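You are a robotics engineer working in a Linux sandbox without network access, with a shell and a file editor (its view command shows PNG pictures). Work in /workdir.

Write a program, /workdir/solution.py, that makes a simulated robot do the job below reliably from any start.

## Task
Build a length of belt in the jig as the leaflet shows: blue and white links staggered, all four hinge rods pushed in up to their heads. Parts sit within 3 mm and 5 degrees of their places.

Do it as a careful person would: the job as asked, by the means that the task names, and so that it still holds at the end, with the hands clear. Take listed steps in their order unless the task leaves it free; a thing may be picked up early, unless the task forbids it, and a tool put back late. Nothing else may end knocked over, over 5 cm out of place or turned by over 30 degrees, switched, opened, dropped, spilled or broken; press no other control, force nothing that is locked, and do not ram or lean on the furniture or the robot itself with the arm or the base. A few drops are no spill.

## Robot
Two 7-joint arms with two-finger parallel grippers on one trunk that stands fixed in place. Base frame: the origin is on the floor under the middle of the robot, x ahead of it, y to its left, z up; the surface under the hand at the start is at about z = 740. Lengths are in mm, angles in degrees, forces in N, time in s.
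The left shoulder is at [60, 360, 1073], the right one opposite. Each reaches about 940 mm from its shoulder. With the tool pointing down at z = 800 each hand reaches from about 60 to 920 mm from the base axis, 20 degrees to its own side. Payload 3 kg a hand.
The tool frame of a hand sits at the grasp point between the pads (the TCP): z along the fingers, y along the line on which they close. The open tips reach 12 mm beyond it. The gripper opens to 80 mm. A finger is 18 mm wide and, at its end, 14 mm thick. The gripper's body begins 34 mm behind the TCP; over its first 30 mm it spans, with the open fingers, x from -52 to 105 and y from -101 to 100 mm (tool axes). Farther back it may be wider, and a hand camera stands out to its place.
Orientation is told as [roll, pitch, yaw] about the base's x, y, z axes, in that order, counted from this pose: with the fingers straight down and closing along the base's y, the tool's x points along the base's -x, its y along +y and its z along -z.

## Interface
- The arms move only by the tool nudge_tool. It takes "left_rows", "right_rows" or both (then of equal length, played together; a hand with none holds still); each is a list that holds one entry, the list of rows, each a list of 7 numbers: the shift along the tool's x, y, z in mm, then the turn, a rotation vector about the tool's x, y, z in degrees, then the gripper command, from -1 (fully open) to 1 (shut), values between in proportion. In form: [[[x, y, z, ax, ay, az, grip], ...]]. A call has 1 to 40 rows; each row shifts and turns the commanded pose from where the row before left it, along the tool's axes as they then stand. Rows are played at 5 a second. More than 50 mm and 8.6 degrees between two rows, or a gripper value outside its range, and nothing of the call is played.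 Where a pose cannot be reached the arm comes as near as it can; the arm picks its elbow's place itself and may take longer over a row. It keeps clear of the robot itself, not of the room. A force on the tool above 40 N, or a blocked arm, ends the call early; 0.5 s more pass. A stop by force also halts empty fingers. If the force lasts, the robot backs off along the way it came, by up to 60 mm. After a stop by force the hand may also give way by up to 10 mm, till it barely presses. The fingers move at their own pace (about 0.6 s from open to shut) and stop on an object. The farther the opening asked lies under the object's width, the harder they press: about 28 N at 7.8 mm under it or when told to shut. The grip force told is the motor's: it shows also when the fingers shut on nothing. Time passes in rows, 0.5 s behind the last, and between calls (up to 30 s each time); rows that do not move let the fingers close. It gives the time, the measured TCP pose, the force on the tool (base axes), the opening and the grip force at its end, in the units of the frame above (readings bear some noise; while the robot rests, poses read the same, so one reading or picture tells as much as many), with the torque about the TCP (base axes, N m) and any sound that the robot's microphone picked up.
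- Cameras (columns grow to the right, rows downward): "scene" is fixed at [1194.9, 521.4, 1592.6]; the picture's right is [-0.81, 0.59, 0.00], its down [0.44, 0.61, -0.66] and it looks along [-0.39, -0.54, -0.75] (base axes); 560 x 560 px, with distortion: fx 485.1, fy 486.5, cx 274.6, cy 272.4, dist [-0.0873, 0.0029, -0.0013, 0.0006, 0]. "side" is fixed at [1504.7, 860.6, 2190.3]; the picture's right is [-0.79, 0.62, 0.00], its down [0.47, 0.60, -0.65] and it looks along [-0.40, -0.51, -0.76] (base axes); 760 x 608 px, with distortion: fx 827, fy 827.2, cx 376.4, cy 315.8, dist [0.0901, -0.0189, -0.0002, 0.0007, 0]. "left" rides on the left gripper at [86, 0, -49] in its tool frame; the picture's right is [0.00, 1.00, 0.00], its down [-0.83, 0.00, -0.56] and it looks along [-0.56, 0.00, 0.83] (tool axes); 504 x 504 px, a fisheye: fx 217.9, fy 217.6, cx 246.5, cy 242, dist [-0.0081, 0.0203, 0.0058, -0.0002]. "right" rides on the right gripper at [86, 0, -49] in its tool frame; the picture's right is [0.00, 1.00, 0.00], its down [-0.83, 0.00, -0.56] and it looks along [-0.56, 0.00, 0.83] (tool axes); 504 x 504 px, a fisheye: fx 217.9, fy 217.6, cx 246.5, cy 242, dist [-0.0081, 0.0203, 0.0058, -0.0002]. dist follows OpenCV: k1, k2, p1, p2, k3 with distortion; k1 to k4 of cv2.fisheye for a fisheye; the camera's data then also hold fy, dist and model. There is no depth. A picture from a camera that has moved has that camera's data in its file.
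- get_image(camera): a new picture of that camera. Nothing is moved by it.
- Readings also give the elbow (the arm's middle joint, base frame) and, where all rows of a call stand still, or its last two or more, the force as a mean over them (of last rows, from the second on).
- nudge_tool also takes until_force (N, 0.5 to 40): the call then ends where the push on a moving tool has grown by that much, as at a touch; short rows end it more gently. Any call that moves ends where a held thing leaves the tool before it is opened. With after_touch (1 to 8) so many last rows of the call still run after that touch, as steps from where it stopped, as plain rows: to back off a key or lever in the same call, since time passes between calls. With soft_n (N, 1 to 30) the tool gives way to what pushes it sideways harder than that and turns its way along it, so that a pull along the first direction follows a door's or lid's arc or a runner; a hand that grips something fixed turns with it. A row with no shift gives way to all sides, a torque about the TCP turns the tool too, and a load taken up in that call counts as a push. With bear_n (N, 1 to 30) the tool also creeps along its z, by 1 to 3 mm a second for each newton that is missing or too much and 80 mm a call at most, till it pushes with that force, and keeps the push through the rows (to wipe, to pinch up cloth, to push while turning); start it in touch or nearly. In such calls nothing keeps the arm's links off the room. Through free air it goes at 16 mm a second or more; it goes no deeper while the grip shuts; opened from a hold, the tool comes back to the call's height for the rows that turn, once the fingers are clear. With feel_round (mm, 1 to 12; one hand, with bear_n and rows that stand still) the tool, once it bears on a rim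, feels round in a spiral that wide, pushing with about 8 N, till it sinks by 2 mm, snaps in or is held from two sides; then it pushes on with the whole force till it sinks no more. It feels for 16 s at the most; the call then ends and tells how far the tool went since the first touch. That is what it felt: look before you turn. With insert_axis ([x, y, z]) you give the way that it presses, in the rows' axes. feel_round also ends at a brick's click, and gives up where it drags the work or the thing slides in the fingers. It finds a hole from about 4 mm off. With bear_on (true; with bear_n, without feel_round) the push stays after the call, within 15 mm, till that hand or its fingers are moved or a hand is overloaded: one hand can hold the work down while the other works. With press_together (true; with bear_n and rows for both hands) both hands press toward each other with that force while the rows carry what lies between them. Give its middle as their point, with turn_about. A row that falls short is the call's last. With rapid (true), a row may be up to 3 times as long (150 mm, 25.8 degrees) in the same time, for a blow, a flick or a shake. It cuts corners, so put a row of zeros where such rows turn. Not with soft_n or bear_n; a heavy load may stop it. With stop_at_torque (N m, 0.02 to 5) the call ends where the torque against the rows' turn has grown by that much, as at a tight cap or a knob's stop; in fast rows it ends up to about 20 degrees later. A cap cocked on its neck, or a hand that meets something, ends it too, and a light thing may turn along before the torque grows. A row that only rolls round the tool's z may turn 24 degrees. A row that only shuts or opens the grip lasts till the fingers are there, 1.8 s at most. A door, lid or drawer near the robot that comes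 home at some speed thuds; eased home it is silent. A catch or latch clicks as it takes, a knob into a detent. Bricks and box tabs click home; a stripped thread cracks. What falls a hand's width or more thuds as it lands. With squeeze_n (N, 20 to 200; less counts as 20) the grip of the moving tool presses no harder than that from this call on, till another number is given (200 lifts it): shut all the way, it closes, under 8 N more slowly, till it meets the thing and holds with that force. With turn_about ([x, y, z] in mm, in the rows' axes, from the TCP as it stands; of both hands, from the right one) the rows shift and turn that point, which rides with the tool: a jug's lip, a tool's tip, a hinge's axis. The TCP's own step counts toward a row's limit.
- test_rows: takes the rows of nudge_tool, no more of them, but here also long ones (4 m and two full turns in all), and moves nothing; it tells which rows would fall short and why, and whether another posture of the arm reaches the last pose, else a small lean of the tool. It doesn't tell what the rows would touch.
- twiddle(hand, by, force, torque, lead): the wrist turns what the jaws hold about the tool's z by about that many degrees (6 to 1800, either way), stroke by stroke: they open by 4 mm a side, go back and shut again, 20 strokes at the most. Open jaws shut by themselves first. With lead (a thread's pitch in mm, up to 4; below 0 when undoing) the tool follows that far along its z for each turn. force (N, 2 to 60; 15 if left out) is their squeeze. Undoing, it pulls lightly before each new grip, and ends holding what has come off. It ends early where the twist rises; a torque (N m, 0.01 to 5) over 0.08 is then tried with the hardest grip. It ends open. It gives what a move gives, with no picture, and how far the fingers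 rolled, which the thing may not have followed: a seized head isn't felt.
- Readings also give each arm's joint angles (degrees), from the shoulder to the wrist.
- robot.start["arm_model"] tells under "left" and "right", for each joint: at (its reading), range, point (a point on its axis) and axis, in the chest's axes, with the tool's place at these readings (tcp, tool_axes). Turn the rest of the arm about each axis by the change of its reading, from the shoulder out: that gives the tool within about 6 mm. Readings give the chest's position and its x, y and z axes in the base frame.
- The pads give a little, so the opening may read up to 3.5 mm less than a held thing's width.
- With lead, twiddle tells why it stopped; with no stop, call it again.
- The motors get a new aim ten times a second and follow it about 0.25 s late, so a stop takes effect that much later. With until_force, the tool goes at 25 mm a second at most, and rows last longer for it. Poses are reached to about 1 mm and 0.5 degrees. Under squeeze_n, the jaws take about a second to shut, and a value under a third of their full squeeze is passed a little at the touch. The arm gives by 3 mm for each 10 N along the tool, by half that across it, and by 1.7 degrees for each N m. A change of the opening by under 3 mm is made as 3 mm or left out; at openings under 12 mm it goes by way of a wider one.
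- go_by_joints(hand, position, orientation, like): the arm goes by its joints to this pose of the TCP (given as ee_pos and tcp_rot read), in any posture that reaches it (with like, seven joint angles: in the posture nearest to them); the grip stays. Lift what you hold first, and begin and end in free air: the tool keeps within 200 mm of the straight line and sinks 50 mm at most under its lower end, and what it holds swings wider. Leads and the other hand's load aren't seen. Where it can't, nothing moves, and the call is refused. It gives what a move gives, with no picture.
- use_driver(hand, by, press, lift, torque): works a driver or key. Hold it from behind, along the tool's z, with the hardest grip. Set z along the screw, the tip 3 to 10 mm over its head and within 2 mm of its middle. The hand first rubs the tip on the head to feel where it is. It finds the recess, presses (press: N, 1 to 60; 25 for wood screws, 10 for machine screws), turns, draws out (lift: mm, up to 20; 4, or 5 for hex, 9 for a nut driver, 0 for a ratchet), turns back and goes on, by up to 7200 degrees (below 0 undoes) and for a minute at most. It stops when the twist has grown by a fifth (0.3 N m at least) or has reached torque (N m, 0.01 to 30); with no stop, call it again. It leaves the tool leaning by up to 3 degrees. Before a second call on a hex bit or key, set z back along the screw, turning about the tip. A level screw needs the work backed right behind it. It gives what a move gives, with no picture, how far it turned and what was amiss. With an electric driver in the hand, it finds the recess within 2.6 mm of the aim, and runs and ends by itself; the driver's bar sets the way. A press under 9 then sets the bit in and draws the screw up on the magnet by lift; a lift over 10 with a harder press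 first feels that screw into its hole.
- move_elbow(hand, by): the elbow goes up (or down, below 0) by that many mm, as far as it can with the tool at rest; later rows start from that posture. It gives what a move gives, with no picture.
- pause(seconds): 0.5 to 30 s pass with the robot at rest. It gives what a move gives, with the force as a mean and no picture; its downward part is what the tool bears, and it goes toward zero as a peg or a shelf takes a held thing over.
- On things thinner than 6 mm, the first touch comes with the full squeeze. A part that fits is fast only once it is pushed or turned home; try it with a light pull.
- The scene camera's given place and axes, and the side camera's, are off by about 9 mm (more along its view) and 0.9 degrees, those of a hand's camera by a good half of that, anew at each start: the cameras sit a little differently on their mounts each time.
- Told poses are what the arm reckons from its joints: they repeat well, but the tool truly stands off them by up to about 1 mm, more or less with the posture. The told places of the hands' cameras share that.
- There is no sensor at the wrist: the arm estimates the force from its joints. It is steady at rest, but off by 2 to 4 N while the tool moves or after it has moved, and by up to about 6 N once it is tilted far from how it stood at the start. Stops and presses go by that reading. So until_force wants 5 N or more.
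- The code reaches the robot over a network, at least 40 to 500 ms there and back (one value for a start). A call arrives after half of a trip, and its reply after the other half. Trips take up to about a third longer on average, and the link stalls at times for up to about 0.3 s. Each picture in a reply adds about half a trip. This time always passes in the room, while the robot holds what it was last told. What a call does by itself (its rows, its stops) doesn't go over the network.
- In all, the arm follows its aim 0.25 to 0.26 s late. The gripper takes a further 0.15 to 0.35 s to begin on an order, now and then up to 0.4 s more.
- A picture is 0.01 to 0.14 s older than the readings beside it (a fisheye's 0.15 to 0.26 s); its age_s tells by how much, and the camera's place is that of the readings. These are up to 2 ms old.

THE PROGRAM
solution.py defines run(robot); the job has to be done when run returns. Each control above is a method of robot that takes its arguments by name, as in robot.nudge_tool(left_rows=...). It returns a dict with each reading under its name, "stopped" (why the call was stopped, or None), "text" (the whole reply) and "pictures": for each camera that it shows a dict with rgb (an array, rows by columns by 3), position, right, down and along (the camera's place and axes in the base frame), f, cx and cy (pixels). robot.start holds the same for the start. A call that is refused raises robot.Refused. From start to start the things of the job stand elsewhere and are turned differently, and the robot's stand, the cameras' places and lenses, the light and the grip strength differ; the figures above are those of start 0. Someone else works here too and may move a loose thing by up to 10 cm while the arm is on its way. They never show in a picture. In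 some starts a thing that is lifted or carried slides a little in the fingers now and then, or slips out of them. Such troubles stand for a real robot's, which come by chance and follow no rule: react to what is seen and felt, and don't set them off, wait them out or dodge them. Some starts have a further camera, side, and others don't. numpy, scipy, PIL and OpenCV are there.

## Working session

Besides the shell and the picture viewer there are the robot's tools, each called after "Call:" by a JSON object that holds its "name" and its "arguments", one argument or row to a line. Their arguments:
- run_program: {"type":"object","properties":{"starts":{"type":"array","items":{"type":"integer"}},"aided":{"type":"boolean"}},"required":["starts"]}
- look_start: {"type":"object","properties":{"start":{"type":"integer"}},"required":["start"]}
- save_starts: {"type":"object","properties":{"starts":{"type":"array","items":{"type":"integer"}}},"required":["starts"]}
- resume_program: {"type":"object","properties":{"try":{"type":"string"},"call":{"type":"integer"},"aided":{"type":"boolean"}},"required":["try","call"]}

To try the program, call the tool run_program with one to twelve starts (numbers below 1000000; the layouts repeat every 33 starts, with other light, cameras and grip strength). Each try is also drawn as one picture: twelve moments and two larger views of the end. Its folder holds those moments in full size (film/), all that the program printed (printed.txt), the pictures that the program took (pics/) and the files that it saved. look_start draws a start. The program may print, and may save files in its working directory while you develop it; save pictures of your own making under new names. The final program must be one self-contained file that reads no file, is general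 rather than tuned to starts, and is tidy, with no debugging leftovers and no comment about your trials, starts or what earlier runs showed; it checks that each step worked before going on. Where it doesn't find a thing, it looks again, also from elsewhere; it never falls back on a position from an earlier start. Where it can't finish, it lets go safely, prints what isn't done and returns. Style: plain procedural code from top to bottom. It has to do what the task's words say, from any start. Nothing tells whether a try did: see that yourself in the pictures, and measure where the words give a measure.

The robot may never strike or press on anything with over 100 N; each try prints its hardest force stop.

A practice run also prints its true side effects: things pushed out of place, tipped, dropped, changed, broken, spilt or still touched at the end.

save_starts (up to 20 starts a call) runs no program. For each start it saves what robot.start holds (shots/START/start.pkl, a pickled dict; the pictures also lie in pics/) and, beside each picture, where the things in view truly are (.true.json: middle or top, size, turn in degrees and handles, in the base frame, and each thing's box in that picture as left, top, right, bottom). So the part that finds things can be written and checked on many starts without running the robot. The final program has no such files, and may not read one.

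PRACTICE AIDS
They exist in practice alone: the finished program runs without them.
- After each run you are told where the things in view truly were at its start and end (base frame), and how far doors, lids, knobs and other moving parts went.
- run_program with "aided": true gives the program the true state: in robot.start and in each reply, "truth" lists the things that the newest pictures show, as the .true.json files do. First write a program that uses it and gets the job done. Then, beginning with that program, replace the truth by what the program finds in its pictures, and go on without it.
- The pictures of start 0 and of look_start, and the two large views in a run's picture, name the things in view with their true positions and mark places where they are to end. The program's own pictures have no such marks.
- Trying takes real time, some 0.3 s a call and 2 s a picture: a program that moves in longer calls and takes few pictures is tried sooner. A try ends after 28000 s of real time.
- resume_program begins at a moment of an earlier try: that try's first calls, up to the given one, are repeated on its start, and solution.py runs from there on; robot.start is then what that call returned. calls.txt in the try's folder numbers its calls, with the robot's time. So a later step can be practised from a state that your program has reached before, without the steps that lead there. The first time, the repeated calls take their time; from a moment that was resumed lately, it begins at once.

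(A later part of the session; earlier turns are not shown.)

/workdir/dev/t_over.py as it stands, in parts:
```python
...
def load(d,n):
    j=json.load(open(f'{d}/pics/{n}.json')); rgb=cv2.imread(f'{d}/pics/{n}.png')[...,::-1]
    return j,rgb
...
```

```bash
cd /workdir; python3 - <<'E'
import cv2,json,glob,numpy as np,os
P='runs/048_start571/pics/'
names=[os.path.basename(p)[:-4] for p in sorted(glob.glob(P+'*.png')) if 444<=int(os.path.basename(p)[:3])<=537]
def proj(c,X):
    R=np.array([c['right'],c['down'],c['along']]);Y=(np.array(X,float)-c['position'])@R.T
    K=np.array([[c['f'],0,c['cx']],[0,c['fy'],c['cy']],[0,0,1]])
    return cv2.fisheye.projectPoints(Y.reshape(1,-1,3),np.zeros(3),np.zeros(3),K,np.array(c['dist']))[0][0]
def rect(x,y,a):
    a=np.radians(a);R=np.array([[np.cos(a),-np.sin(a)],[np.sin(a),np.cos(a)]])
    q=np.array([[-60,-60],[60,-60],[60,60],[-60,60]])@R.T+[x,y]
    return np.c_[q,np.full(4,745)]
T=[]
for n in names:
    im=cv2.imread(P+n+'.png');c=json.load(open(P+n+'.json'))
    for r,col in((rect(513,-327,-53),(0,0,255)),(rect(544,-296,-73),(0,255,0))):
        cv2.polylines(im,[proj(c,r).astype(np.int32)],True,col,1)
    cv2.putText(im,n+str(np.round(c['position']).astype(int)),(5,20),0,0.6,(0,255,255),2)
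    T.append(cv2.resize(im,(400,400)))
while len(T)%4:T.append(np.zeros_like(T[0]))
cv2.imwrite('/tmp/m571.png',np.vstack([np.hstack(T[i:i+4]) for i in range(0,len(T),4)]))
print(names)
E
grep -c get_image runs/048_start571/calls.txt; ls runs/048_start571/pics/*.png | wc -l; grep get_image runs/048_start571/calls.txt | cat -n | sed -n 52,80p | tr '\n' ';'; ls runs/048_start571/pics/*.png | xargs -n1 basename | tail -n +5 | cat -n | sed -n 52,80p | tr '\n' ';'
```

```text
['444_left', '453_right', '464_right', '473_right', '483_right', '487_right', '493_right', '500_right', '503_right', '507_right', '518_right', '522_right', '527_right', '531_right', '537_right']
98
102
    52	360 654.6 s get_image;    53	370 669.2 s get_image;    54	375 676.8 s get_image;    55	383 690.1 s get_image;    56	392 700.4 s get_image;    57	402 714.9 s get_image;    58	411 729.3 s get_image;    59	421 746.2 s get_image;    60	430 756.4 s get_image;    61	440 771.0 s get_image;    62	444 776.2 s get_image;    63	449 785.4 s get_image;    64	456 796.4 s get_image;    65	459 799.7 s get_image;    66	463 811.6 s get_image;    67	473 834.8 s get_image;    68	477 840.7 s get_image;    69	482 849.3 s get_image;    70	486 856.0 s get_image;    71	491 864.6 s get_image;    72	496 873.2 s get_image;    73	500 879.9 s get_image;    74	504 886.0 s get_image;    75	509 895.4 s get_image;    76	513 931.1 s get_image;    77	518 939.6 s get_image;    78	525 950.1 s get_image;    79	528 953.1 s get_image;    80	542 976.3 s get_image;    52	400_left.png;    53	411_left.png;    54	416_left.png;    55	424_left.png;    56	434_left.png;    57	444_left.png;    58	453_right.png;    59	464_right.png;    60	473_right.png;    61	483_right.png;    62	487_right.png;    63	493_right.png;    64	500_right.png;    65	503_right.png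;    66	507_right.png;    67	518_right.png;    68	522_right.png;    69	527_right.png;    70	531_right.png;    71	537_right.png;    72	542_right.png;    73	546_right.png;    74	550_right.png;    75	555_right.png;    76	560_right.png;    77	565_right.png;    78	572_right.png;    79	575_right.png;    80	590_right.png;
```

View /tmp/m571.png

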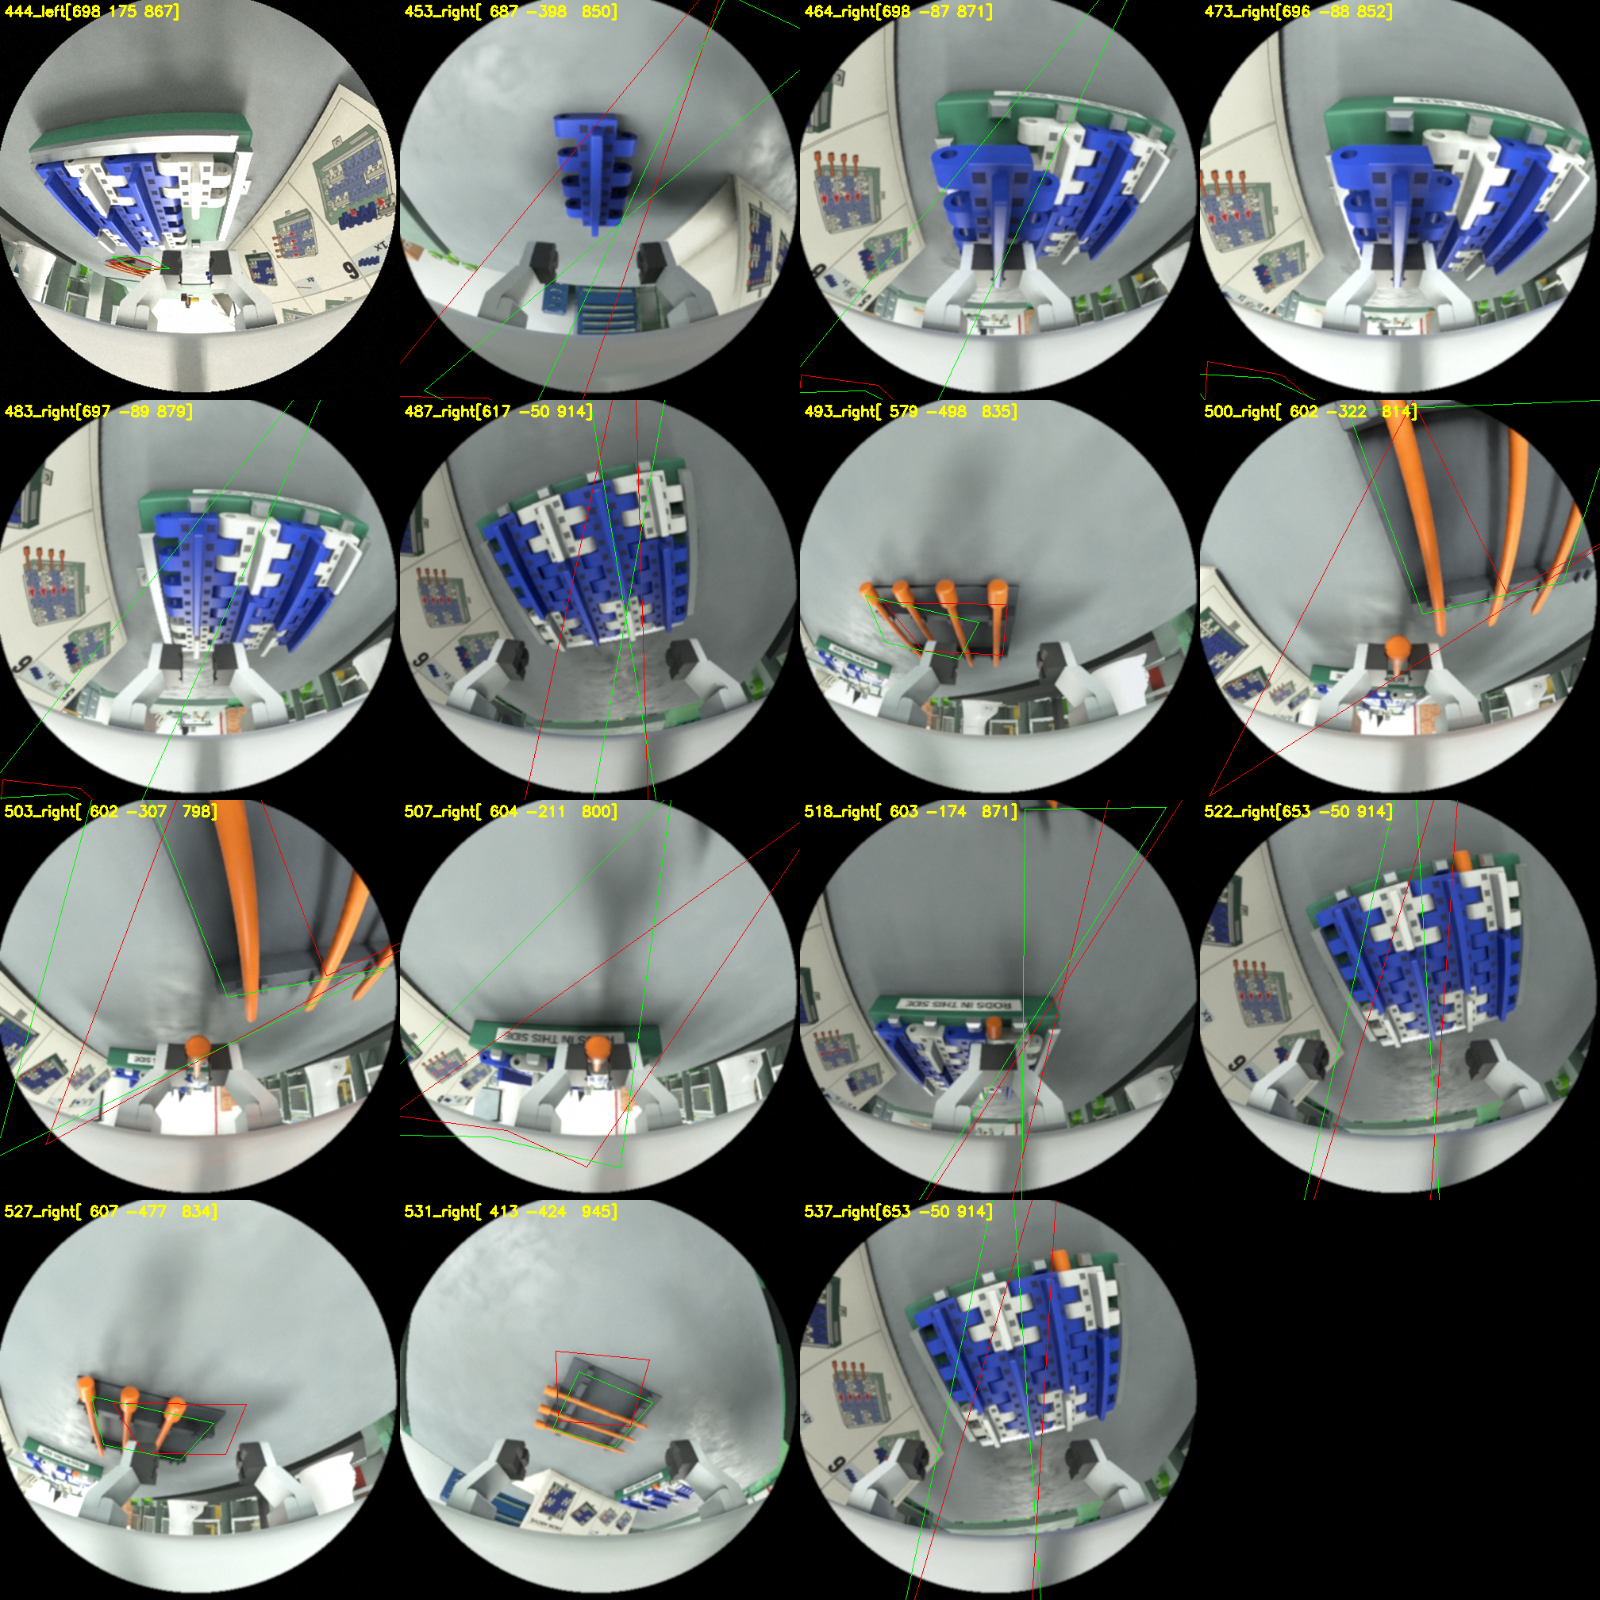

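```bash
cd /workdir; grep -n "^def " solution.py | sed -n 60,200p; grep -n "rest" solution.py | head -40
```

```text
670:def room_at(solids, points):
675:def lift_needed(hand, angles, solids, carried=(), spare=MARGIN):
691:def effort(hand, tools, solids, swings=SWINGS):
713:def effort_along(hand, poses, grips, solids):
719:def station(hand, tool, angles):
726:def poses_between(stations):
739:def route(hand, a, b, solids, carried):
776:def rib_grip(pitch, offset=0.0, skew=0.0, roll=0.0):
782:def head_grip(lean, roll, height):
787:def head_push(lean, roll, yaw):
793:def cheapest(plans):
797:def plan_transfers(links, goal, solids):
813:def outline_of(kind):
817:def fingers_of(opening):
823:def awkward_grips(kind, link, solids):
850:def righting_grips(kind, link, solids):
869:def loose_grips(kind, link, solids):
873:def free_spots(kind, link, goal, jig, solids):
886:def best_spot(hand, tool, hold, spots, solids):
894:def plan_fetch(kind, link, goal, jig, solids):
912:def sweeping_ways(kind, link, comb, solids):
933:def plan_sweep(link, parts, solids):
951:def on_rest(rod):
955:def along(hinge, gaps):
960:def plan_rod(rods, hinge, solids):
978:def plan_stroke(hinge, first, last, contact, choices, solids, used):
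994:def measured(cell, hand):
1000:def apart(a, b):
1005:def play(cell, hand, poses, still=2, **limits):
1020:def line(cell, hand, goal, step):
1027:def move(cell, hand, goal, step=15, still=2):
1031:def rise(cell, hand, height):
1035:def creep(cell, hand, goal, force=8, step=3):
1041:def settle(cell, hand, goal, tolerance=0.3):
1054:def set_fingers(cell, hand, opening):
1061:def holding(cell, hand):
1065:def fixtures(cell):
1072:def obstacles(cell, but=None):
1078:def follow(cell, hand, poses, angles, solids, carried):
1101:def travel(cell, hand, goal, work=(), part=None):
1124:def parking(hand):
1128:def park(cell, hand):
1139:def camera_pose(picture):
1145:def view_of(cell, hand, picture):
1151:def look(cell, hand):
1155:def vantage(cell, hand, point, height, twist):
1167:def look_at(cell, hand, point, height, twist=-40):
1173:def overview(cell, hand, x, y, yaw):
1180:def screens(cell, but=None):
1185:def jig_in(cell, view, others=()):
1193:def calibrate(cell, views, doubt):
1222:def sighted(kind, pose, score=0.0):
1227:def core_of(part):
1232:def plausible(cell, part):
1240:def lacking(cell):
1248:def take_stock(cell, views):
1262:def survey(cell, overviews=OVERVIEWS):
1270:def get_bearings(cell):
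1299:def forget(cell, part):
1303:def surroundings(cell, but=None):
1307:def look_about(cell, hand, wanted, middle):
1327:def find_again(cell, hand, part):
1334:def close_fit(cell, view, part):
1346:def let_go(cell, hand, opening=None):
1352:def pick_up(cell, part, plan):
1378:def carry(cell, hand, part, goal, work):
1388:def see_in_hand(cell, view, part):
1410:def set_down(cell, hand, part, spot):
1430:def lay_link(cell, hand, part, end):
1458:def seated(cell, view, jig, k):
1467:def check_links(cell, hand, places, twists):
1481:def check_belt(cell):
1487:def push_link(cell, link, plan, grip):
1496:def sweep(cell, link, plan):
1512:def choose_link(cell, k):
1537:def lay_next_link(cell):
1572:def tip_hidden(view, part):
1577:def level_rod(cell, hand, part, hinge, taken):
1587:def line_up(cell, hand, part, hinge, taken):
1609:def inside_belt(view, part):
1614:def thread_rod(cell, hand, part, hinge):
1637:def measure_rod(cell, hand, y):
1652:def start_rod(cell, y):
1680:def push_rod(cell, y):
1697:def draw_rod_back(cell, y):
1714:def finish_rod(cell, y):
1729:def open_hinges(cell):
1733:def try_next_step(cell):
1743:def build_belt(cell):
1756:def stand_clear(cell):
1766:def run(robot):
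23:ROD_REST = 19.0                     # a rod's axis above the bench, on the rest
183:# The points on which a part may come to rest.
457:    """A rod that lies level on the rest, or else with its head and its tip on the bench."""
487:    """The rods on the rest or on the bench, each with the quality of its fit."""
521:    """A part that has come to rest on other things near this point, level or aslant; and the quality of its fit."""
569:          "rod": box(-ROD_TIP, 8, -6, 6, -6, 6), "rest": box(-150, -8, -20, 20, -ROD_REST, 1),
671:    """How far each point lies outside the nearest solid."""
851:    """Grips for an overturned link, the easiest first; it is set down tipped over to its next resting pose."""
951:def on_rest(rod):
968:            height, tilting = (4, 1) if on_rest(rod.pose) else (8.5, 5)
1066:    """What stays where it is: the jig, the leaflet, the belt so far, the rods in it and the rod rest."""
1069:    return [("jig", cell.jig), ("leaflet", cell.leaflet)] + belt + rods + cell.rests
1288:    cell.rests = [("rest", part.pose) for part in cell.loose if part.kind == "rod" and on_rest(part.pose)]
1320:        ground = relief(solids + [place(pose, BOUNDS["rest"]) for _, pose in cell.rests])
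1578:    """Turns a drooping rod back to how it was taken, by leaning the hand while the rod's tip rests on the bench."""
1655:    plan = cheapest(plan_rod([rod], hinge, obstacles(cell, rod)) for rod in rods if not on_rest(rod.pose))
1769:                           jig=None, leaflet=None, rests=[], loose=[], doubted=[], laid=[], gaps={},
```

```bash
cd /workdir; cat > dev/probe_rest.py <<'E'
def run(robot):
    s = robot.start
    print({k: s[k] for k in s if k.startswith("right_") and "joint" not in k}, s.get("clock"), s.get("stopped"))
    print(s.get("text"))
    for cam in ("scene", "right", "side"):
        try:
            r = robot.get_image(camera=cam)
        except Exception as e:
            print(cam, e)
            continue
        for t in r.get("truth", []):
            if "rod" in str(t):
                print(cam, t)
E
cp dev/probe_rest.py solution.py
```

```text
(no output)
```

Call:
{"name": "resume_program", "arguments": {
  "try": "048_start571",
  "call": 452,
  "aided": true
}}

```text
start 571: the program ran to its end; ended at 793 s after 3 calls; force stops 0; side effects: belt rod is still touched; picture: runs/049_start571/film.png
truly, at the start (base frame, mm): long belt link middle [415.0, 127.0, 754.0], turned 45.0 degrees; short belt link middle [882.0, 333.0, 754.0], turned 0.0 degrees; long belt link middle [568.0, 223.0, 754.0], turned -90.0 degrees; short belt link middle [714.0, 408.0, 754.0], turned 75.0 degrees; long belt link middle [696.0, 245.0, 754.0], turned -149.0 degrees; short belt link middle [590.0, 332.0, 754.0], turned 114.0 degrees; long belt link middle [778.0, -382.0, 754.0], turned -169.0 degrees; short belt link middle [484.0, -105.0, 754.0], turned -147.0 degrees; hinge rod middle [476.0, -363.0,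 759.0], turned -53.0 degrees; hinge rod middle [503.0, -342.0, 759.0], turned -53.0 degrees; hinge rod middle [530.0, -321.0, 759.0], turned -53.0 degrees; hinge rod middle [557.0, -301.0, 759.0], turned -53.0 degrees; rod rest middle [513.0, -327.0, 750.0], turned -53.0 degrees; belt leaflet middle [872.0, -63.0, 873.0], turned -99.0 degrees
truly, at the end (base frame, mm): long belt link middle [621.0, 5.0, 784.0], turned 90.0 degrees; short belt link middle [697.0, 79.0, 784.0], turned -90.0 degrees; long belt link middle [583.0, 55.0, 784.0], turned -90.0 degrees; short belt link middle [659.0, -21.0, 784.0], turned -90.0 degrees; long belt link middle [659.0, 54.0, 784.0], turned 90.0 degrees; short belt link middle [621.0, 81.0, 784.0], turned 90.0 degrees; long belt link middle [697.0, 4.0, 784.0], turned -90.0 degrees; short belt link middle [583.0, -21.0, 784.0], turned 90.0 degrees; hinge rod middle [476.0, -363.0, 759.0], turned -53.0 degrees; hinge rod middle [503.0, -342.0, 759.0], turned -53.0 degrees; hinge rod middle [530.0, -321.0, 759.0], turned -53.0 degrees; hinge rod middle [557.0, -301.0, 759.0], turned -53.0 degrees; rod rest middle [513.0, -327.0, 750.0], turned -53.0 degrees
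08]
right_opening: 10.8
right_grasp_force: 44.1
right_joint angles: [-9.7, 26.4, 0.8, 134.5, 18.2, 30.6, -153.0]
right_elbow: [271.3, -394.9, 1319.0]
right joints allow a turn about the tool's z of: [300.0, -110.0]
chest position: [-0.0, 0.0, 1073.0]
chest axes: [[1.0, 0.0, 0.0], [0.0, 1.0, 0.0], [0.0, 0.0, 1.0]]
scene {'name': 'hinge rod', 'centre': [476.0, -363.0, 759.0], 'size': [164.0, 12.0, 12.0], 'yaw': -53.0, 'tilt': 0, 'foot_top_z': [753.0, 765.0]}
scene {'name': 'hinge rod', 'centre': [503.0, -342.0, 759.0], 'size': [164.0, 12.0, 12.0], 'yaw': -53.0, 'tilt': 0, 'foot_top_z': [753.0, 765.0]}
scene {'name': 'hinge rod', 'centre': [530.0, -321.0, 759.0], 'size': [164.0, 12.0, 12.0], 'yaw': -53.0, 'tilt': 0, 'foot_top_z': [753.0, 765.0]}
scene {'name': 'hinge rod', 'centre': [557.0, -301.0, 759.0], 'size': [164.0, 12.0, 12.0], 'yaw': -53.0, 'tilt': 0, 'foot_top_z': [753.0, 765.0]}
scene {'name': 'rod rest', 'centre': [513.0, -327.0, 750.0], 'size': [140.0, 136.0, 20.0], 'yaw': -53.0, 'tilt': 0, 'foot_top_z': [740.0, 760.0]}
right {'name': 'hinge rod', 'centre': [476.0, -363.0, 759.0], 'size': [164.0, 12.0, 12.0], 'yaw': -53.0, 'tilt': 0, 'foot_top_z': [753.0, 765.0]}
right {'name': 'hinge rod', 'centre': [503.0, -342.0, 759.0], 'size': [164.0, 12.0, 12.0], 'yaw': -53.0, 'tilt': 0, 'foot_top_z': [753.0, 765.0]}
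right {'name': 'hinge rod', 'centre': [530.0, -321.0, 759.0], 'size': [164.0, 12.0, 12.0], 'yaw': -53.0, 'tilt': 0, 'foot_top_z': [753.0, 765.0]}
right {'name': 'hinge rod', 'centre': [557.0, -301.0, 759.0], 'size': [164.0, 12.0, 12.0], 'yaw': -53.0, 'tilt': 0, 'foot_top_z': [753.0, 765.0]}
right {'name': 'rod rest', 'centre': [513.0, -327.0, 750.0], 'size': [140.0, 136.0, 20.0], 'yaw': -53.0, 'tilt': 0, 'foot_top_z': [740.0, 760.0]}
side {'name': 'hinge rod', 'centre': [476.0, -363.0, 759.0], 'size': [164.0, 12.0, 12.0], 'yaw': -53.0, 'tilt': 0, 'foot_top_z': [753.0, 765.0]}
side {'name': 'hinge rod', 'centre': [503.0, -342.0, 759.0], 'size': [164.0, 12.0, 12.0], 'yaw': -53.0, 'tilt': 0, 'foot_top_z': [753.0, 765.0]}
side {'name': 'hinge rod', 'centre': [530.0, -321.0, 759.0], 'size': [164.0, 12.0, 12.0], 'yaw': -53.0, 'tilt': 0, 'foot_top_z': [753.0, 765.0]}
side {'name': 'hinge rod', 'centre': [557.0, -301.0, 759.0], 'size': [164.0, 12.0, 12.0], 'yaw': -53.0, 'tilt': 0, 'foot_top_z': [753.0, 765.0]}
side {'name': 'rod rest', 'centre': [513.0, -327.0, 750.0], 'size': [140.0, 136.0, 20.0], 'yaw': -53.0, 'tilt': 0, 'foot_top_z': [740.0, 760.0]}
```

```bash
cd /workdir; cp dev/bak13/solution_final5.py solution.py; ls runs | tail -3
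```

```text
048_start580
048_start581
049_start571
```

```bash
cd /workdir; sed -n 1078,1122p solution.py; sed -n 1352,1387p solution.py; sed -n 1652,1679p solution.py; sed -n 960,977p solution.py; cp dev/probe_rest.py solution.py
```

```text
def follow(cell, hand, poses, angles, solids, carried):
    """Goes along a route by the joints, in strides as long as are clear; tells whether nothing stopped it."""
    here = 0
    while here < len(poses) - 1:
        for there in range(min(here + 16, len(poses) - 1), here, -1):
            stride = np.linspace(angles[here], angles[there], 3 * (there - here))
            if lift_needed(hand, stride, solids, carried).max() < 2:
                break
        turns = Rotation.from_matrix((poses[there] @ DOWN)[:3, :3]).as_euler("xyz", degrees=True)
        try:
            cell.reading = cell.robot.go_by_joints(hand=hand, position=poses[there, :3, 3].tolist(),
                                                   orientation=turns.tolist(), like=angles[there].tolist())
            cell.aim[hand] = measured(cell, hand) if cell.reading["stopped"] else poses[there]
        except cell.robot.Refused:
            if abs(angles[there] - ARMS[hand].limits).min() < 1:        # rows would swing the elbow about
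                return False
            play(cell, hand, [*line(cell, hand, poses[here], 15), *poses[here + 1:there + 1]], 0)
        if cell.reading["stopped"]:
            return False
        here = there
    return True


def travel(cell, hand, goal, work=(), part=None):
    """Brings the hand to the goal, or as low over it as is clear; tells whether nothing stopped it.

    The other hand makes way, and the elbow is set for the poses of the work with the part.
    """
    other = HANDS[hand == "left"]
    if apart(goal, parking(hand)) > 1:
        park(cell, other)
    half, held = cell.opening[hand] / 2 + 17, part if holding(cell, hand) else None
    carried = [box(-10, 10, -half, half, -10, 12)] + ([place(inv(held.grip), UNDERSIDES[held.kind])] if held else [])
    solids = obstacles(cell, held) + [LOW_THINGS]
    swing = min(SWINGS, key=lambda swing: effort(hand, work or [goal], obstacles(cell)[:2], [swing]).max())
    ends = np.array([cell.reading[hand + "_joint angles"], joints_for(hand, goal[None], swing)[0][0]])
    lift = max(lift_needed(hand, ends, solids, carried)[1], 0)
    for berth in (16, 8, 0):
        if lift_needed(hand, ends, widened(solids, berth)[:2], carried).max() < 50:
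            break
    solids = widened(solids, berth)
    poses, angles = route(hand, station(hand, cell.aim[hand], ends[0]), station(hand, goal, ends[1]), solids, carried)
    return (move(cell, hand, poses[0], 12, 0) and follow(cell, hand, poses, angles, solids, carried)
            and move(cell, hand, raised(goal, min(lift, poses[-1, 2, 3] - goal[2, 3]))))

def pick_up(cell, part, plan):
    """Looks at the part from just above it and grips it; tells whether the hand holds it."""
    hand = plan.hand
    cell.opening[hand] = max(plan.opening, 44)
    part.misses += 1
    if not travel(cell, hand, raised(plan.start @ plan.grip, 45), [plan.start @ plan.grip], part):
        return False
    pose, quality = close_fit(cell, look(cell, hand), part)
    if quality < 0.5 or part.misses > 4:
        cell.doubted.append(part)
        find_again(cell, hand, part)
        return False
    start, shifted, part.pose = pose @ inv(part.pose) @ plan.start, apart(pose, part.pose), pose
    if shifted > 10:
        return False
    cell.opening[hand] = plan.opening
    settle(cell, hand, start @ flat(0, 0, 35 if part.kind in OVERTURNED else 19) @ plan.grip, 0.7)
    left = creep(cell, hand, start @ plan.grip)
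    if left < 3.5 and GRIP_WIDTHS[part.kind][0] < set_fingers(cell, hand, 0) < GRIP_WIDTHS[part.kind][1]:
        part.grip, part.misses = plan.hold, 0
        return True
    MISSED.append(start @ plan.grip)
    let_go(cell, hand, plan.opening)
    return False


def carry(cell, hand, part, goal, work):
    """Carries the held part to the goal, or as low over it as is clear; tells whether it got there."""
    for repeat in range(3):
        if holding(cell, hand):
            if travel(cell, hand, goal @ part.grip, [pose @ part.grip for pose in work], part):
                return holding(cell, hand)
            set_fingers(cell, hand, 0)
    return False


def start_rod(cell, y):
    """One go at putting a rod into this hinge, a fallen one first; tells whether there was a rod to try."""
    hinge, rods = cell.jig @ flat(ROD_HOME, y, 7), [part for part in cell.loose if part.kind == "rod"]
    plan = cheapest(plan_rod([rod], hinge, obstacles(cell, rod)) for rod in rods if not on_rest(rod.pose))
    if plan.cost == np.inf:
        plan = plan_rod(rods, hinge, obstacles(cell))
    if plan.cost == np.inf:
        return False
    hand, part, cell.last_hand = plan.hand, plan.part, plan.hand
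    if not pick_up(cell, part, plan):
        return True
    gap = thread_rod(cell, hand, part, plan.end)
    if gap is None and holding(cell, hand):
        set_down(cell, hand, part, part.pose)
        return True
    part.pose = measured(cell, hand) @ inv(part.grip)
    forget(cell, part)
    set_fingers(cell, hand, 24)
    if gap is None:
        rise(cell, hand, 45)
        if not (abs(place(inv(hinge), part.pose[:3, 3]))[1:].max() < 5 and measure_rod(cell, hand, y)):
            find_again(cell, hand, part)
    else:
        move(cell, hand, frame(25 * hinge[:3, 0]) @ cell.aim[hand], 8)
        cell.gaps[y] = gap
    return True


def plan_rod(rods, hinge, solids):
    """The easiest way to take one of the rods by its head and to bring it in along the hinge line."""
    plans, rolls = [], np.array(ROLLS)
    for hand, lean in itertools.product(HANDS, (14, 8, 20, 2, -6)):
        grips = np.array([head_grip(lean, roll, 4) for roll in rolls])
        threading = effort_along(hand, along(hinge, THREADING), grips, solids) + abs(rolls) + abs(lean - 14)
        threading += 15 * (not 8 <= lean <= 14)     # the gripper or the head would hide the rod's tip
        for rod in rods if threading.min() < np.inf else []:
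            height, tilting = (4, 1) if on_rest(rod.pose) else (8.5, 5)
            grips = np.array([head_grip(lean, roll, height) for roll in rolls[:5]])
            taking = effort(hand, rod.pose @ grips, solids) + tilting * abs(rolls[:5])
            plans.append(SimpleNamespace(
                cost=taking.min() + threading.min() + 5 * rod.misses + norm(rod.pose[:3, 3] - shoulder_of(hand)) / 50,
                hand=hand, part=rod, start=rod.pose, grip=grips[taking.argmin()], hold=grips[taking.argmin()],
                end=hinge @ frame(turn=(rolls[threading.argmin()] - rolls[taking.argmin()], 0, 0)), opening=21))
    return cheapest(plans)
```

Call:
{"name": "resume_program", "arguments": {
  "try": "048_start571",
  "call": 453,
  "aided": true
}}

```text
start 571: the program ran to its end; ended at 794 s after 3 calls; force stops 0; side effects: belt rod is still touched; picture: runs/050_start571/film.png
truly, at the start (base frame, mm): long belt link middle [415.0, 127.0, 754.0], turned 45.0 degrees; short belt link middle [882.0, 333.0, 754.0], turned 0.0 degrees; long belt link middle [568.0, 223.0, 754.0], turned -90.0 degrees; short belt link middle [714.0, 408.0, 754.0], turned 75.0 degrees; long belt link middle [696.0, 245.0, 754.0], turned -149.0 degrees; short belt link middle [590.0, 332.0, 754.0], turned 114.0 degrees; long belt link middle [778.0, -382.0, 754.0], turned -169.0 degrees; short belt link middle [484.0, -105.0, 754.0], turned -147.0 degrees; hinge rod middle [476.0, -363.0, 759.0], turned -53.0 degrees; hinge rod middle [503.0, -342.0, 759.0], turned -53.0 degrees; hinge rod middle [530.0, -321.0, 759.0], turned -53.0 degrees; hinge rod middle [557.0, -301.0, 759.0], turned -53.0 degrees; rod rest middle [513.0, -327.0, 750.0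], turned -53.0 degrees; belt leaflet middle [872.0, -63.0, 873.0], turned -99.0 degrees
truly, at the end (base frame, mm): long belt link middle [621.0, 5.0, 784.0], turned 90.0 degrees; short belt link middle [697.0, 79.0, 784.0], turned -90.0 degrees; long belt link middle [583.0, 55.0, 784.0], turned -90.0 degrees; short belt link middle [659.0, -21.0, 784.0], turned -90.0 degrees; long belt link middle [659.0, 54.0, 784.0], turned 90.0 degrees; short belt link middle [621.0, 81.0, 784.0], turned 90.0 degrees; long belt link middle [697.0, 4.0, 784.0], turned -90.0 degrees; short belt link middle [583.0, -21.0, 784.0], turned 90.0 degrees; hinge rod middle [476.0, -363.0, 782.0], turned -53.0 degrees; hinge rod middle [503.0, -342.0, 759.0], turned -53.0 degrees; hinge rod middle [530.0, -321.0, 759.0], turned -53.0 degrees; hinge rod middle [557.0, -301.0, 759.0], turned -53.0 degrees; rod rest middle [513.0, -327.0, 750.0], turned -53.0 degrees
ing: 10.8
right_grasp_force: 43.8
right_joint angles: [-9.5, 22.7, 0.4, 135.4, 17.2, 33.3, -151.9]
right_elbow: [255.1, -392.1, 1333.0]
right joints allow a turn about the tool's z of: [300.0, -110.0]
chest position: [0.1, -0.1, 1073.0]
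chest axes: [[1.0, 0.0, -0.0001], [0.0, 1.0, 0.0001], [0.0001, -0.0001, 1.0]]
scene {'name': 'hinge rod', 'centre': [476.0, -363.0, 782.0], 'size': [164.0, 12.0, 12.0], 'yaw': -53.0, 'tilt': 0, 'foot_top_z': [776.0, 788.0]}
scene {'name': 'hinge rod', 'centre': [503.0, -342.0, 759.0], 'size': [164.0, 12.0, 12.0], 'yaw': -53.0, 'tilt': 0, 'foot_top_z': [753.0, 765.0]}
scene {'name': 'hinge rod', 'centre': [530.0, -321.0, 759.0], 'size': [164.0, 12.0, 12.0], 'yaw': -53.0, 'tilt': 0, 'foot_top_z': [753.0, 765.0]}
scene {'name': 'hinge rod', 'centre': [557.0, -301.0, 759.0], 'size': [164.0, 12.0, 12.0], 'yaw': -53.0, 'tilt': 0, 'foot_top_z': [753.0, 765.0]}
scene {'name': 'rod rest', 'centre': [513.0, -327.0, 750.0], 'size': [140.0, 136.0, 20.0], 'yaw': -53.0, 'tilt': 0, 'foot_top_z': [740.0, 760.0]}
right {'name': 'hinge rod', 'centre': [476.0, -363.0, 782.0], 'size': [164.0, 12.0, 12.0], 'yaw': -53.0, 'tilt': 0, 'foot_top_z': [776.0, 788.0]}
right {'name': 'hinge rod', 'centre': [503.0, -342.0, 759.0], 'size': [164.0, 12.0, 12.0], 'yaw': -53.0, 'tilt': 0, 'foot_top_z': [753.0, 765.0]}
right {'name': 'hinge rod', 'centre': [530.0, -321.0, 759.0], 'size': [164.0, 12.0, 12.0], 'yaw': -53.0, 'tilt': 0, 'foot_top_z': [753.0, 765.0]}
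right {'name': 'hinge rod', 'centre': [557.0, -301.0, 759.0], 'size': [164.0, 12.0, 12.0], 'yaw': -53.0, 'tilt': 0, 'foot_top_z': [753.0, 765.0]}
right {'name': 'rod rest', 'centre': [513.0, -327.0, 750.0], 'size': [140.0, 136.0, 20.0], 'yaw': -53.0, 'tilt': 0, 'foot_top_z': [740.0, 760.0]}
side {'name': 'hinge rod', 'centre': [476.0, -363.0, 782.0], 'size': [164.0, 12.0, 12.0], 'yaw': -53.0, 'tilt': 0, 'foot_top_z': [776.0, 788.0]}
side {'name': 'hinge rod', 'centre': [503.0, -342.0, 759.0], 'size': [164.0, 12.0, 12.0], 'yaw': -53.0, 'tilt': 0, 'foot_top_z': [753.0, 765.0]}
side {'name': 'hinge rod', 'centre': [530.0, -321.0, 759.0], 'size': [164.0, 12.0, 12.0], 'yaw': -53.0, 'tilt': 0, 'foot_top_z': [753.0, 765.0]}
side {'name': 'hinge rod', 'centre': [557.0, -301.0, 759.0], 'size': [164.0, 12.0, 12.0], 'yaw': -53.0, 'tilt': 0, 'foot_top_z': [753.0, 765.0]}
side {'name': 'rod rest', 'centre': [513.0, -327.0, 750.0], 'size': [140.0, 136.0, 20.0], 'yaw': -53.0, 'tilt': 0, 'foot_top_z': [740.0, 760.0]}
```

```bash
cd /workdir; cp dev/bak13/solution_final5.py solution.py; head -c 2500 runs/050_start571/printed.txt; ls runs/050_start571/pics
```

```text
{'right_ee_pos': [520.6, -421.8, 787.4], 'right_tcp_rot': [0.1, -13.9, 127.4], 'right_wrist_force': [-0.6, -1.2, -1.5], 'right_wrist_torque': [0.22, -0.04, -0.06], 'right_opening': 10.8, 'right_grasp_force': 43.8, 'right_elbow': [255.1, -392.1, 1333.0]} 792.7 None
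clock: 792.7
left_ee_pos: [430.2, 499.9, 1070.3]
left_tcp_rot: [0.1, 0.0, -15.2]
left_wrist_force: [1.9, 2.4, 2.4]
left_wrist_torque: [-0.17, 0.22, 0.01]
left_opening: 16.1
left_grasp_force: 0.1
left_joint angles: [-20.7, -26.6, 0.0, 145.8, -0.1, 60.7, -35.8]
left_elbow: [-4.1, 335.8, 1392.0]
right_ee_pos: [520.6, -421.8, 787.4]
right_tcp_rot: [0.1, -13.9, 127.4]
right_wrist_force: [-0.6, -1.2, -1.5]
right_wrist_torque: [0.22, -0.04, -0.06]
right_opening: 10.8
right_grasp_force: 43.8
right_joint angles: [-9.5, 22.7, 0.4, 135.4, 17.2, 33.3, -151.9]
right_elbow: [255.1, -392.1, 1333.0]
right joints allow a turn about the tool's z of: [300.0, -110.0]
chest position: [0.1, -0.1, 1073.0]
chest axes: [[1.0, 0.0, -0.0001], [0.0, 1.0, 0.0001], [0.0001, -0.0001, 1.0]]
scene {'name': 'hinge rod', 'centre': [476.0, -363.0, 782.0], 'size': [164.0, 12.0, 12.0], 'yaw': -53.0, 'tilt': 0, 'foot_top_z': [776.0, 788.0]}
scene {'name': 'hinge rod', 'centre': [503.0, -342.0, 759.0], 'size': [164.0, 12.0, 12.0], 'yaw': -53.0, 'tilt': 0, 'foot_top_z': [753.0, 765.0]}
scene {'name': 'hinge rod', 'centre': [530.0, -321.0, 759.0], 'size': [164.0, 12.0, 12.0], 'yaw': -53.0, 'tilt': 0, 'foot_top_z': [753.0, 765.0]}
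scene {'name': 'hinge rod', 'centre': [557.0, -301.0, 759.0], 'size': [164.0, 12.0, 12.0], 'yaw': -53.0, 'tilt': 0, 'foot_top_z': [753.0, 765.0]}
scene {'name': 'rod rest', 'centre': [513.0, -327.0, 750.0], 'size': [140.0, 136.0, 20.0], 'yaw': -53.0, 'tilt': 0, 'foot_top_z': [740.0, 760.0]}
right {'name': 'hinge rod', 'centre': [476.0, -363.0, 782.0], 'size': [164.0, 12.0, 12.0], 'yaw': -53.0, 'tilt': 0, 'foot_top_z': [776.0, 788.0]}
right {'name': 'hinge rod', 'centre': [503.0, -342.0, 759.0], 'size': [164.0, 12.0, 12.0], 'yaw': -53.0, 'tilt': 0, 'foot_top_z': [753.0, 765.0]}
right {'name': 'hinge rod', 'centre': [530.0, -321.0, 759.0], 'size': [164.0, 12.0, 12.0], 'yaw': -53.0, 'tilt': 0, 'foot_top_z': [753.0, 765.0]}
right {'name': 'hinge rod', 'centre': [557.0, -301.0, 759.0], 'size': [164.0, 12.0, 12.0], 'yaw': -53.0, 'tilt': 0, 'foot_top_z': [753.0, 765.0]}
right {'name': 'rod rest', 'centre': [513.0, -327.0, 750.0], 'size': [140.0, 136.0, 20.0], 'yaw': -53.0, 'tilt': 0, 'foot_top_z': [740.0, 760.0]}
side 500_scene.json
500_scene.png
501_right.json
501_right.png
502_side.json
502_side.png
```

```bash
cd /workdir; sed -n 560,745p solution.py; cp dev/probe_rest.py solution.py
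```

```text
                         box(-20, 20, -100, 100, -140, -60), box(-52, -28, -20, 20, -83, -43)])
# Balls that fill the arm: a joint, how far from it along its axis and along the next joint's, and the radius.
ARM_BALLS = np.array([(2, -200, 0, 60), (2, -140, 0, 60), (2, -80, 0, 60), (3, -55, 0, 68), (3, 0, 0, 58),
                      (3, 55, 0, 68), (4, -350, 0, 56), (4, -290, 0, 56), (4, -230, 0, 56), (4, -180, 45, 50),
                      (4, -130, 80, 36), (4, -70, 88, 36), (4, 0, 72, 55), (4, 0, 0, 55)])
BOUNDS = {"blue": box(-50, 50, -26, 26, 0, 28), "white": box(-25, 25, -26, 26, 0, 28),
          "white on end": box(-18, 10, -26, 26, 0, 50), "white on back": box(-27, 19, -25, 25, 0, 37),
          "white on rib": box(-26, 26, -25, 25, 0, 28), "blue on back": box(-50, 50, -23, 23, 0, 37),
          "blue on rib": box(-50, 50, -26, 26, 0, 28), "jig": box(-87, 87, -96, 96, -JIG_HEIGHT, 9),
          "rod": box(-ROD_TIP, 8, -6, 6, -6, 6), "rest": box(-150, -8, -20, 20, -ROD_REST, 1),
          "leaflet": np.array([(x, y, z) for x in (-213, 213) for y, z in ((-3, 0), (135, 269), (197, 0))], float)}
UNDERSIDES = {kind: np.array([(x, y, BOUNDS[kind][0, 2]) for x in np.linspace(*BOUNDS[kind][[0, -1], 0], 7)
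                              for y in BOUNDS[kind][[0, -1], 1]]) for kind in (*CELLS, "rod")}
BOX_NORMALS = np.array([(1, 0, 0), (-1, 0, 0), (0, 1, 0), (0, -1, 0), (0, 0, 1)], float)
LEAFLET_NORMALS = np.vstack([BOX_NORMALS[:2], unit(np.array(
    [(x, y, z) for x in (-1, 0, 1)
     for y, z in ((-0.89, 0.45), (-0.5, 0.87), (0, 1), (0.6, 0.8), (0.97, 0.22), (-1, 0), (1, 0))]))])


def tool_at(x, y, z, yaw, pitch=0.0, roll=0.0):
    """A pose of the tool; a pitch above zero raises the camera, and the roll is about the level x axis."""
    return flat(x, y, z, yaw) @ frame(turn=(roll, 0, 0)) @ frame(turn=(0, pitch, 0)) @ DOWN


def raised(pose, height):
    return frame((0, 0, height)) @ pose


def shoulder_of(hand):
    return np.array([60.0, 360.0 * SIDE[hand], 1073.0])


def remoteness(points):
    """How far the points lie from the nearer shoulder."""
    return np.min([norm(points - shoulder_of(hand), axis=-1) for hand in HANDS], 0)


def read_arm(reading, hand):
    told, chest = reading["arm_model"][hand], frame(reading["chest position"])
    tool = frame(told["tcp"])
    for pose, axes in ((chest, reading["chest axes"]), (tool, told["tool_axes"])):
        pose[:3, :3] = Rotation.from_matrix(np.transpose(axes)).as_matrix()
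    return SimpleNamespace(at=np.array(told["at"]), limits=np.transpose(told["range"]), tool=chest @ tool,
                           points=place(chest, told["point"]), axes=unit(np.array(told["axis"]) @ chest[:3, :3].T))


def chain(hand, angles):
    """For each set of joint angles: the tool's pose, a point on each joint's axis, and those axes."""
    arm = ARMS[hand]
    turns = Rotation.from_rotvec(((angles - arm.at)[..., None] * arm.axes).reshape(-1, 3), degrees=True)
    moves = np.tile(np.eye(4), (len(angles), 7, 1, 1))
    moves[..., :3, :3] = turns.as_matrix().reshape(-1, 7, 3, 3)
    moves[..., :3, 3] = arm.points - np.einsum("nkij,kj->nki", moves[..., :3, :3], arm.points)
    for k in range(1, 7):
        moves[:, k] = moves[:, k - 1] @ moves[:, k]
    points, axes = (np.einsum("nkij,kj->nki", moves[..., :3, :3], vectors) for vectors in (arm.points, arm.axes))
    return moves[:, 6] @ arm.tool, points + moves[..., :3, 3], axes


def heading_of(hand, points):
    """In which direction the points lie from the shoulder."""
    ahead = points - shoulder_of(hand)
    return np.degrees(np.arctan2(ahead[..., 1], ahead[..., 0]))


def joints_for(hand, tools, swing):
    """The joint angles that take the tool to each pose, and by how much they miss it."""
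    heading = heading_of(hand, tools[:, :3, 3] - 150 * tools[:, :3, 2])
    angles, misses = np.tile((0.0, 45, 0, 90, 0, 50, 0), (len(tools), 1)), np.zeros(len(tools))
    angles[:, 0], angles[:, 2] = -SIDE[hand] * heading - 0.6 * swing, swing
    angles[:, 6] = SIDE[hand] * (np.degrees(np.arctan2(-tools[:, 0, 1], tools[:, 1, 1])) - heading)
    free, going = [0, 1, 3, 4, 5, 6], np.arange(len(tools))
    for repeat in range(12):
        now, points, axes = chain(hand, angles[going])
        turns = Rotation.from_matrix(tools[going, :3, :3] @ now[:, :3, :3].transpose(0, 2, 1)).as_rotvec()
        errors = np.hstack([tools[going, :3, 3] - now[:, :3, 3], 300 * turns])
        slopes = np.dstack([np.cross(axes, now[:, None, :3, 3] - points), 300 * axes])[:, free]
        steps = np.linalg.solve(slopes @ slopes.transpose(0, 2, 1) + 60 * np.eye(6), slopes @ errors[..., None])[..., 0]
        angles[going[:, None], free] += np.degrees(steps) / np.maximum(abs(steps).max(1, keepdims=True) / 0.5, 1)
        angles[:, 6] = wrap(angles[:, 6] + 45) - 45
        angles, misses[going] = np.clip(angles, *ARMS[hand].limits), norm(errors, axis=1)
        going = going[misses[going] > 0.5]
        if not len(going):
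            break
    return angles, misses


def strain(hand, angles, misses):
    """How awkward each posture is: 0 is easy, infinite is out of reach."""
    slack = np.minimum(angles - ARMS[hand].limits[0], ARMS[hand].limits[1] - angles).min(1)
    cost = (np.maximum(62 - angles[:, 3], 0) ** 2 / 15 + np.maximum(24 - slack, 0) + 0.4 * abs(angles[:, 2])
            + np.maximum(22 - angles[:, 5], 0) ** 2 / 9 + np.maximum(abs(angles[:, 4]) - 70, 0))
    return np.where((misses > 1) | (slack < 4) | (angles[:, 3] < 30), np.inf, cost)


def solids_of(things):
    """The things' outer bounds, as planes in the base frame that face upwards or sideways."""
    solids = []
    for kind, pose in things:
        corners = place(pose, BOUNDS[kind])
        normals = (LEAFLET_NORMALS if kind == "leaflet" else BOX_NORMALS) @ flat(0, 0, 0, yaw_of(pose))[:3, :3].T
        solids.append(np.c_[normals, -(normals @ corners.T).max(1)])
    return solids


def widened(solids, by):
    """The solids with a wider berth round the leaflet, which is the second of them."""
    return [planes - (0, 0, 0, by * (k == 1)) for k, planes in enumerate(solids)]


def room_at(solids, points):
    """How far each point lies outside the nearest solid."""
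    return np.min([heights(planes, np.array(points)).max(-1) for planes in solids], 0)


def lift_needed(hand, angles, solids, carried=(), spare=MARGIN):
    """How far each posture must rise for the arm, the hand and the carried points to clear the bench and the solids."""
    tools, joints, axes = chain(hand, angles)
    own = np.vstack([box(0, 0, 0, 0, -250, -150)[:2], HAND_POINTS, *carried])
    joint, along, across, radius = ARM_BALLS.T
    axes[:, ::2] *= -SIDE[hand]     # the left arm's rolling joints count the other way round
    points = np.hstack([joints[:, joint] + along[:, None] * axes[:, joint] + across[:, None] * axes[:, joint + 1],
                        own @ tools[:, :3, :3].transpose(0, 2, 1) + tools[:, None, :3, 3]])
    room = MARGIN + np.concatenate([radius + spare, (50, 50), np.zeros(len(own) - 2)])
    lifts = TABLE + room - points[..., 2]
    for planes in solids:
        over = ((room[:, None] - heights(planes, points)) / np.maximum(planes[:, 2], 1e-6)).min(-1)
        lifts = np.maximum(lifts, np.minimum(over, 400))
    return lifts.max(1)


def effort(hand, tools, solids, swings=SWINGS):
    """The strain of working at each pose and of standing above it; infinite where there is no room."""
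    tools = np.array(tools)
    best = np.full(len(tools), np.inf)
    near = norm(tools[:, :3, 3] - 207 * tools[:, :3, 2] - shoulder_of(hand), axis=1) < 808
    for swing in swings:
        todo = np.flatnonzero(near & (best > 0.4 * abs(swing)))
        if len(todo):
            angles, misses = joints_for(hand, tools[todo], swing)
            above = joints_for(hand, raised(tools[todo], 45), swing)
            cost = np.maximum(strain(hand, angles, misses), strain(hand, *above))
            better = cost < best[todo]
            todo, angles, cost = todo[better], angles[better], cost[better]
        if len(todo):
            lifts = lift_needed(hand, angles, solids)
            cost += np.clip(lift_needed(hand, angles, widened(solids[:2], 10), spare=25), 0, 30)
            best[todo] = np.minimum(best[todo], cost + np.where(lifts > 2.5, np.inf, 2 * np.maximum(lifts + 3, 0)))
    for tool in MISSED:
        best += 40 * np.exp(-((((tools - tool) * (4, 4, 4, 0.1)) ** 2).sum((1, 2))))
    return best


def effort_along(hand, poses, grips, solids):
    """For each grip, the effort of taking a thing through the poses with one swing of the elbow."""
    tools = np.concatenate([pose @ grips for pose in poses])
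    return np.min([effort(hand, tools, solids, [swing]).reshape(len(poses), -1).max(0) for swing in SWINGS], 0)


def station(hand, tool, angles):
    """A tool's pose as its place, its yaw wound the way the wrist is, its lean, and the elbow's swing."""
    wound = heading_of(hand, tool[:3, 3]) + SIDE[hand] * angles[6]
    yaw = wound + wrap(yaw_of(tool) - wound)
    return np.array([*tool[:3, 3], yaw, *turn_of(flat(0, 0, 0, -yaw) @ tool @ DOWN), angles[2]])


def poses_between(stations):
    """Poses in small steps from station to station, and the swing at each."""
    line = [stations[:1]]
    for a, b in zip(stations, stations[1:]):
        count = max(norm(b[:3] - a[:3]) / 24, (abs(b[3] - a[3]) + norm(b[4:] - a[4:])) / 8, 1)
        line.append(np.linspace(a, b, 1 + int(np.ceil(count)))[1:])
    line = np.vstack(line)
    yaws, leans = (Rotation.from_rotvec(turns, degrees=True) for turns in (line[:, 3:4] * (0, 0, 1), line[:, 4:7]))
    poses = np.tile(np.eye(4), (len(line), 1, 1))
    poses[:, :3, :3], poses[:, :3, 3] = (yaws * leans).as_matrix(), line[:, :3]
    return poses @ DOWN, line[:, 7]


def route(hand, a, b, solids, carried):
    """The poses and joint angles of a way that rises just enough over what is low and goes round what is tall."""
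    spots = [(x, SIDE[hand] * y, min(a[2], b[2])) for x in range(400, 801, 80) for y in range(-100, 501, 100)]
    ways = [[a, b]] + [[a, np.r_[spot, a[3:]], np.r_[spot, b[3:]], b] for spot in [a[:3], b[:3]] + spots]
    ways += [[a, np.r_[spot, (a[3:] + b[3:]) / 2], b] for spot in spots]
    best = (np.inf, None, None)
    for stations in sorted(ways, key=lambda way: norm(np.diff(way, axis=0)[:, :3], axis=1).sum()):
```

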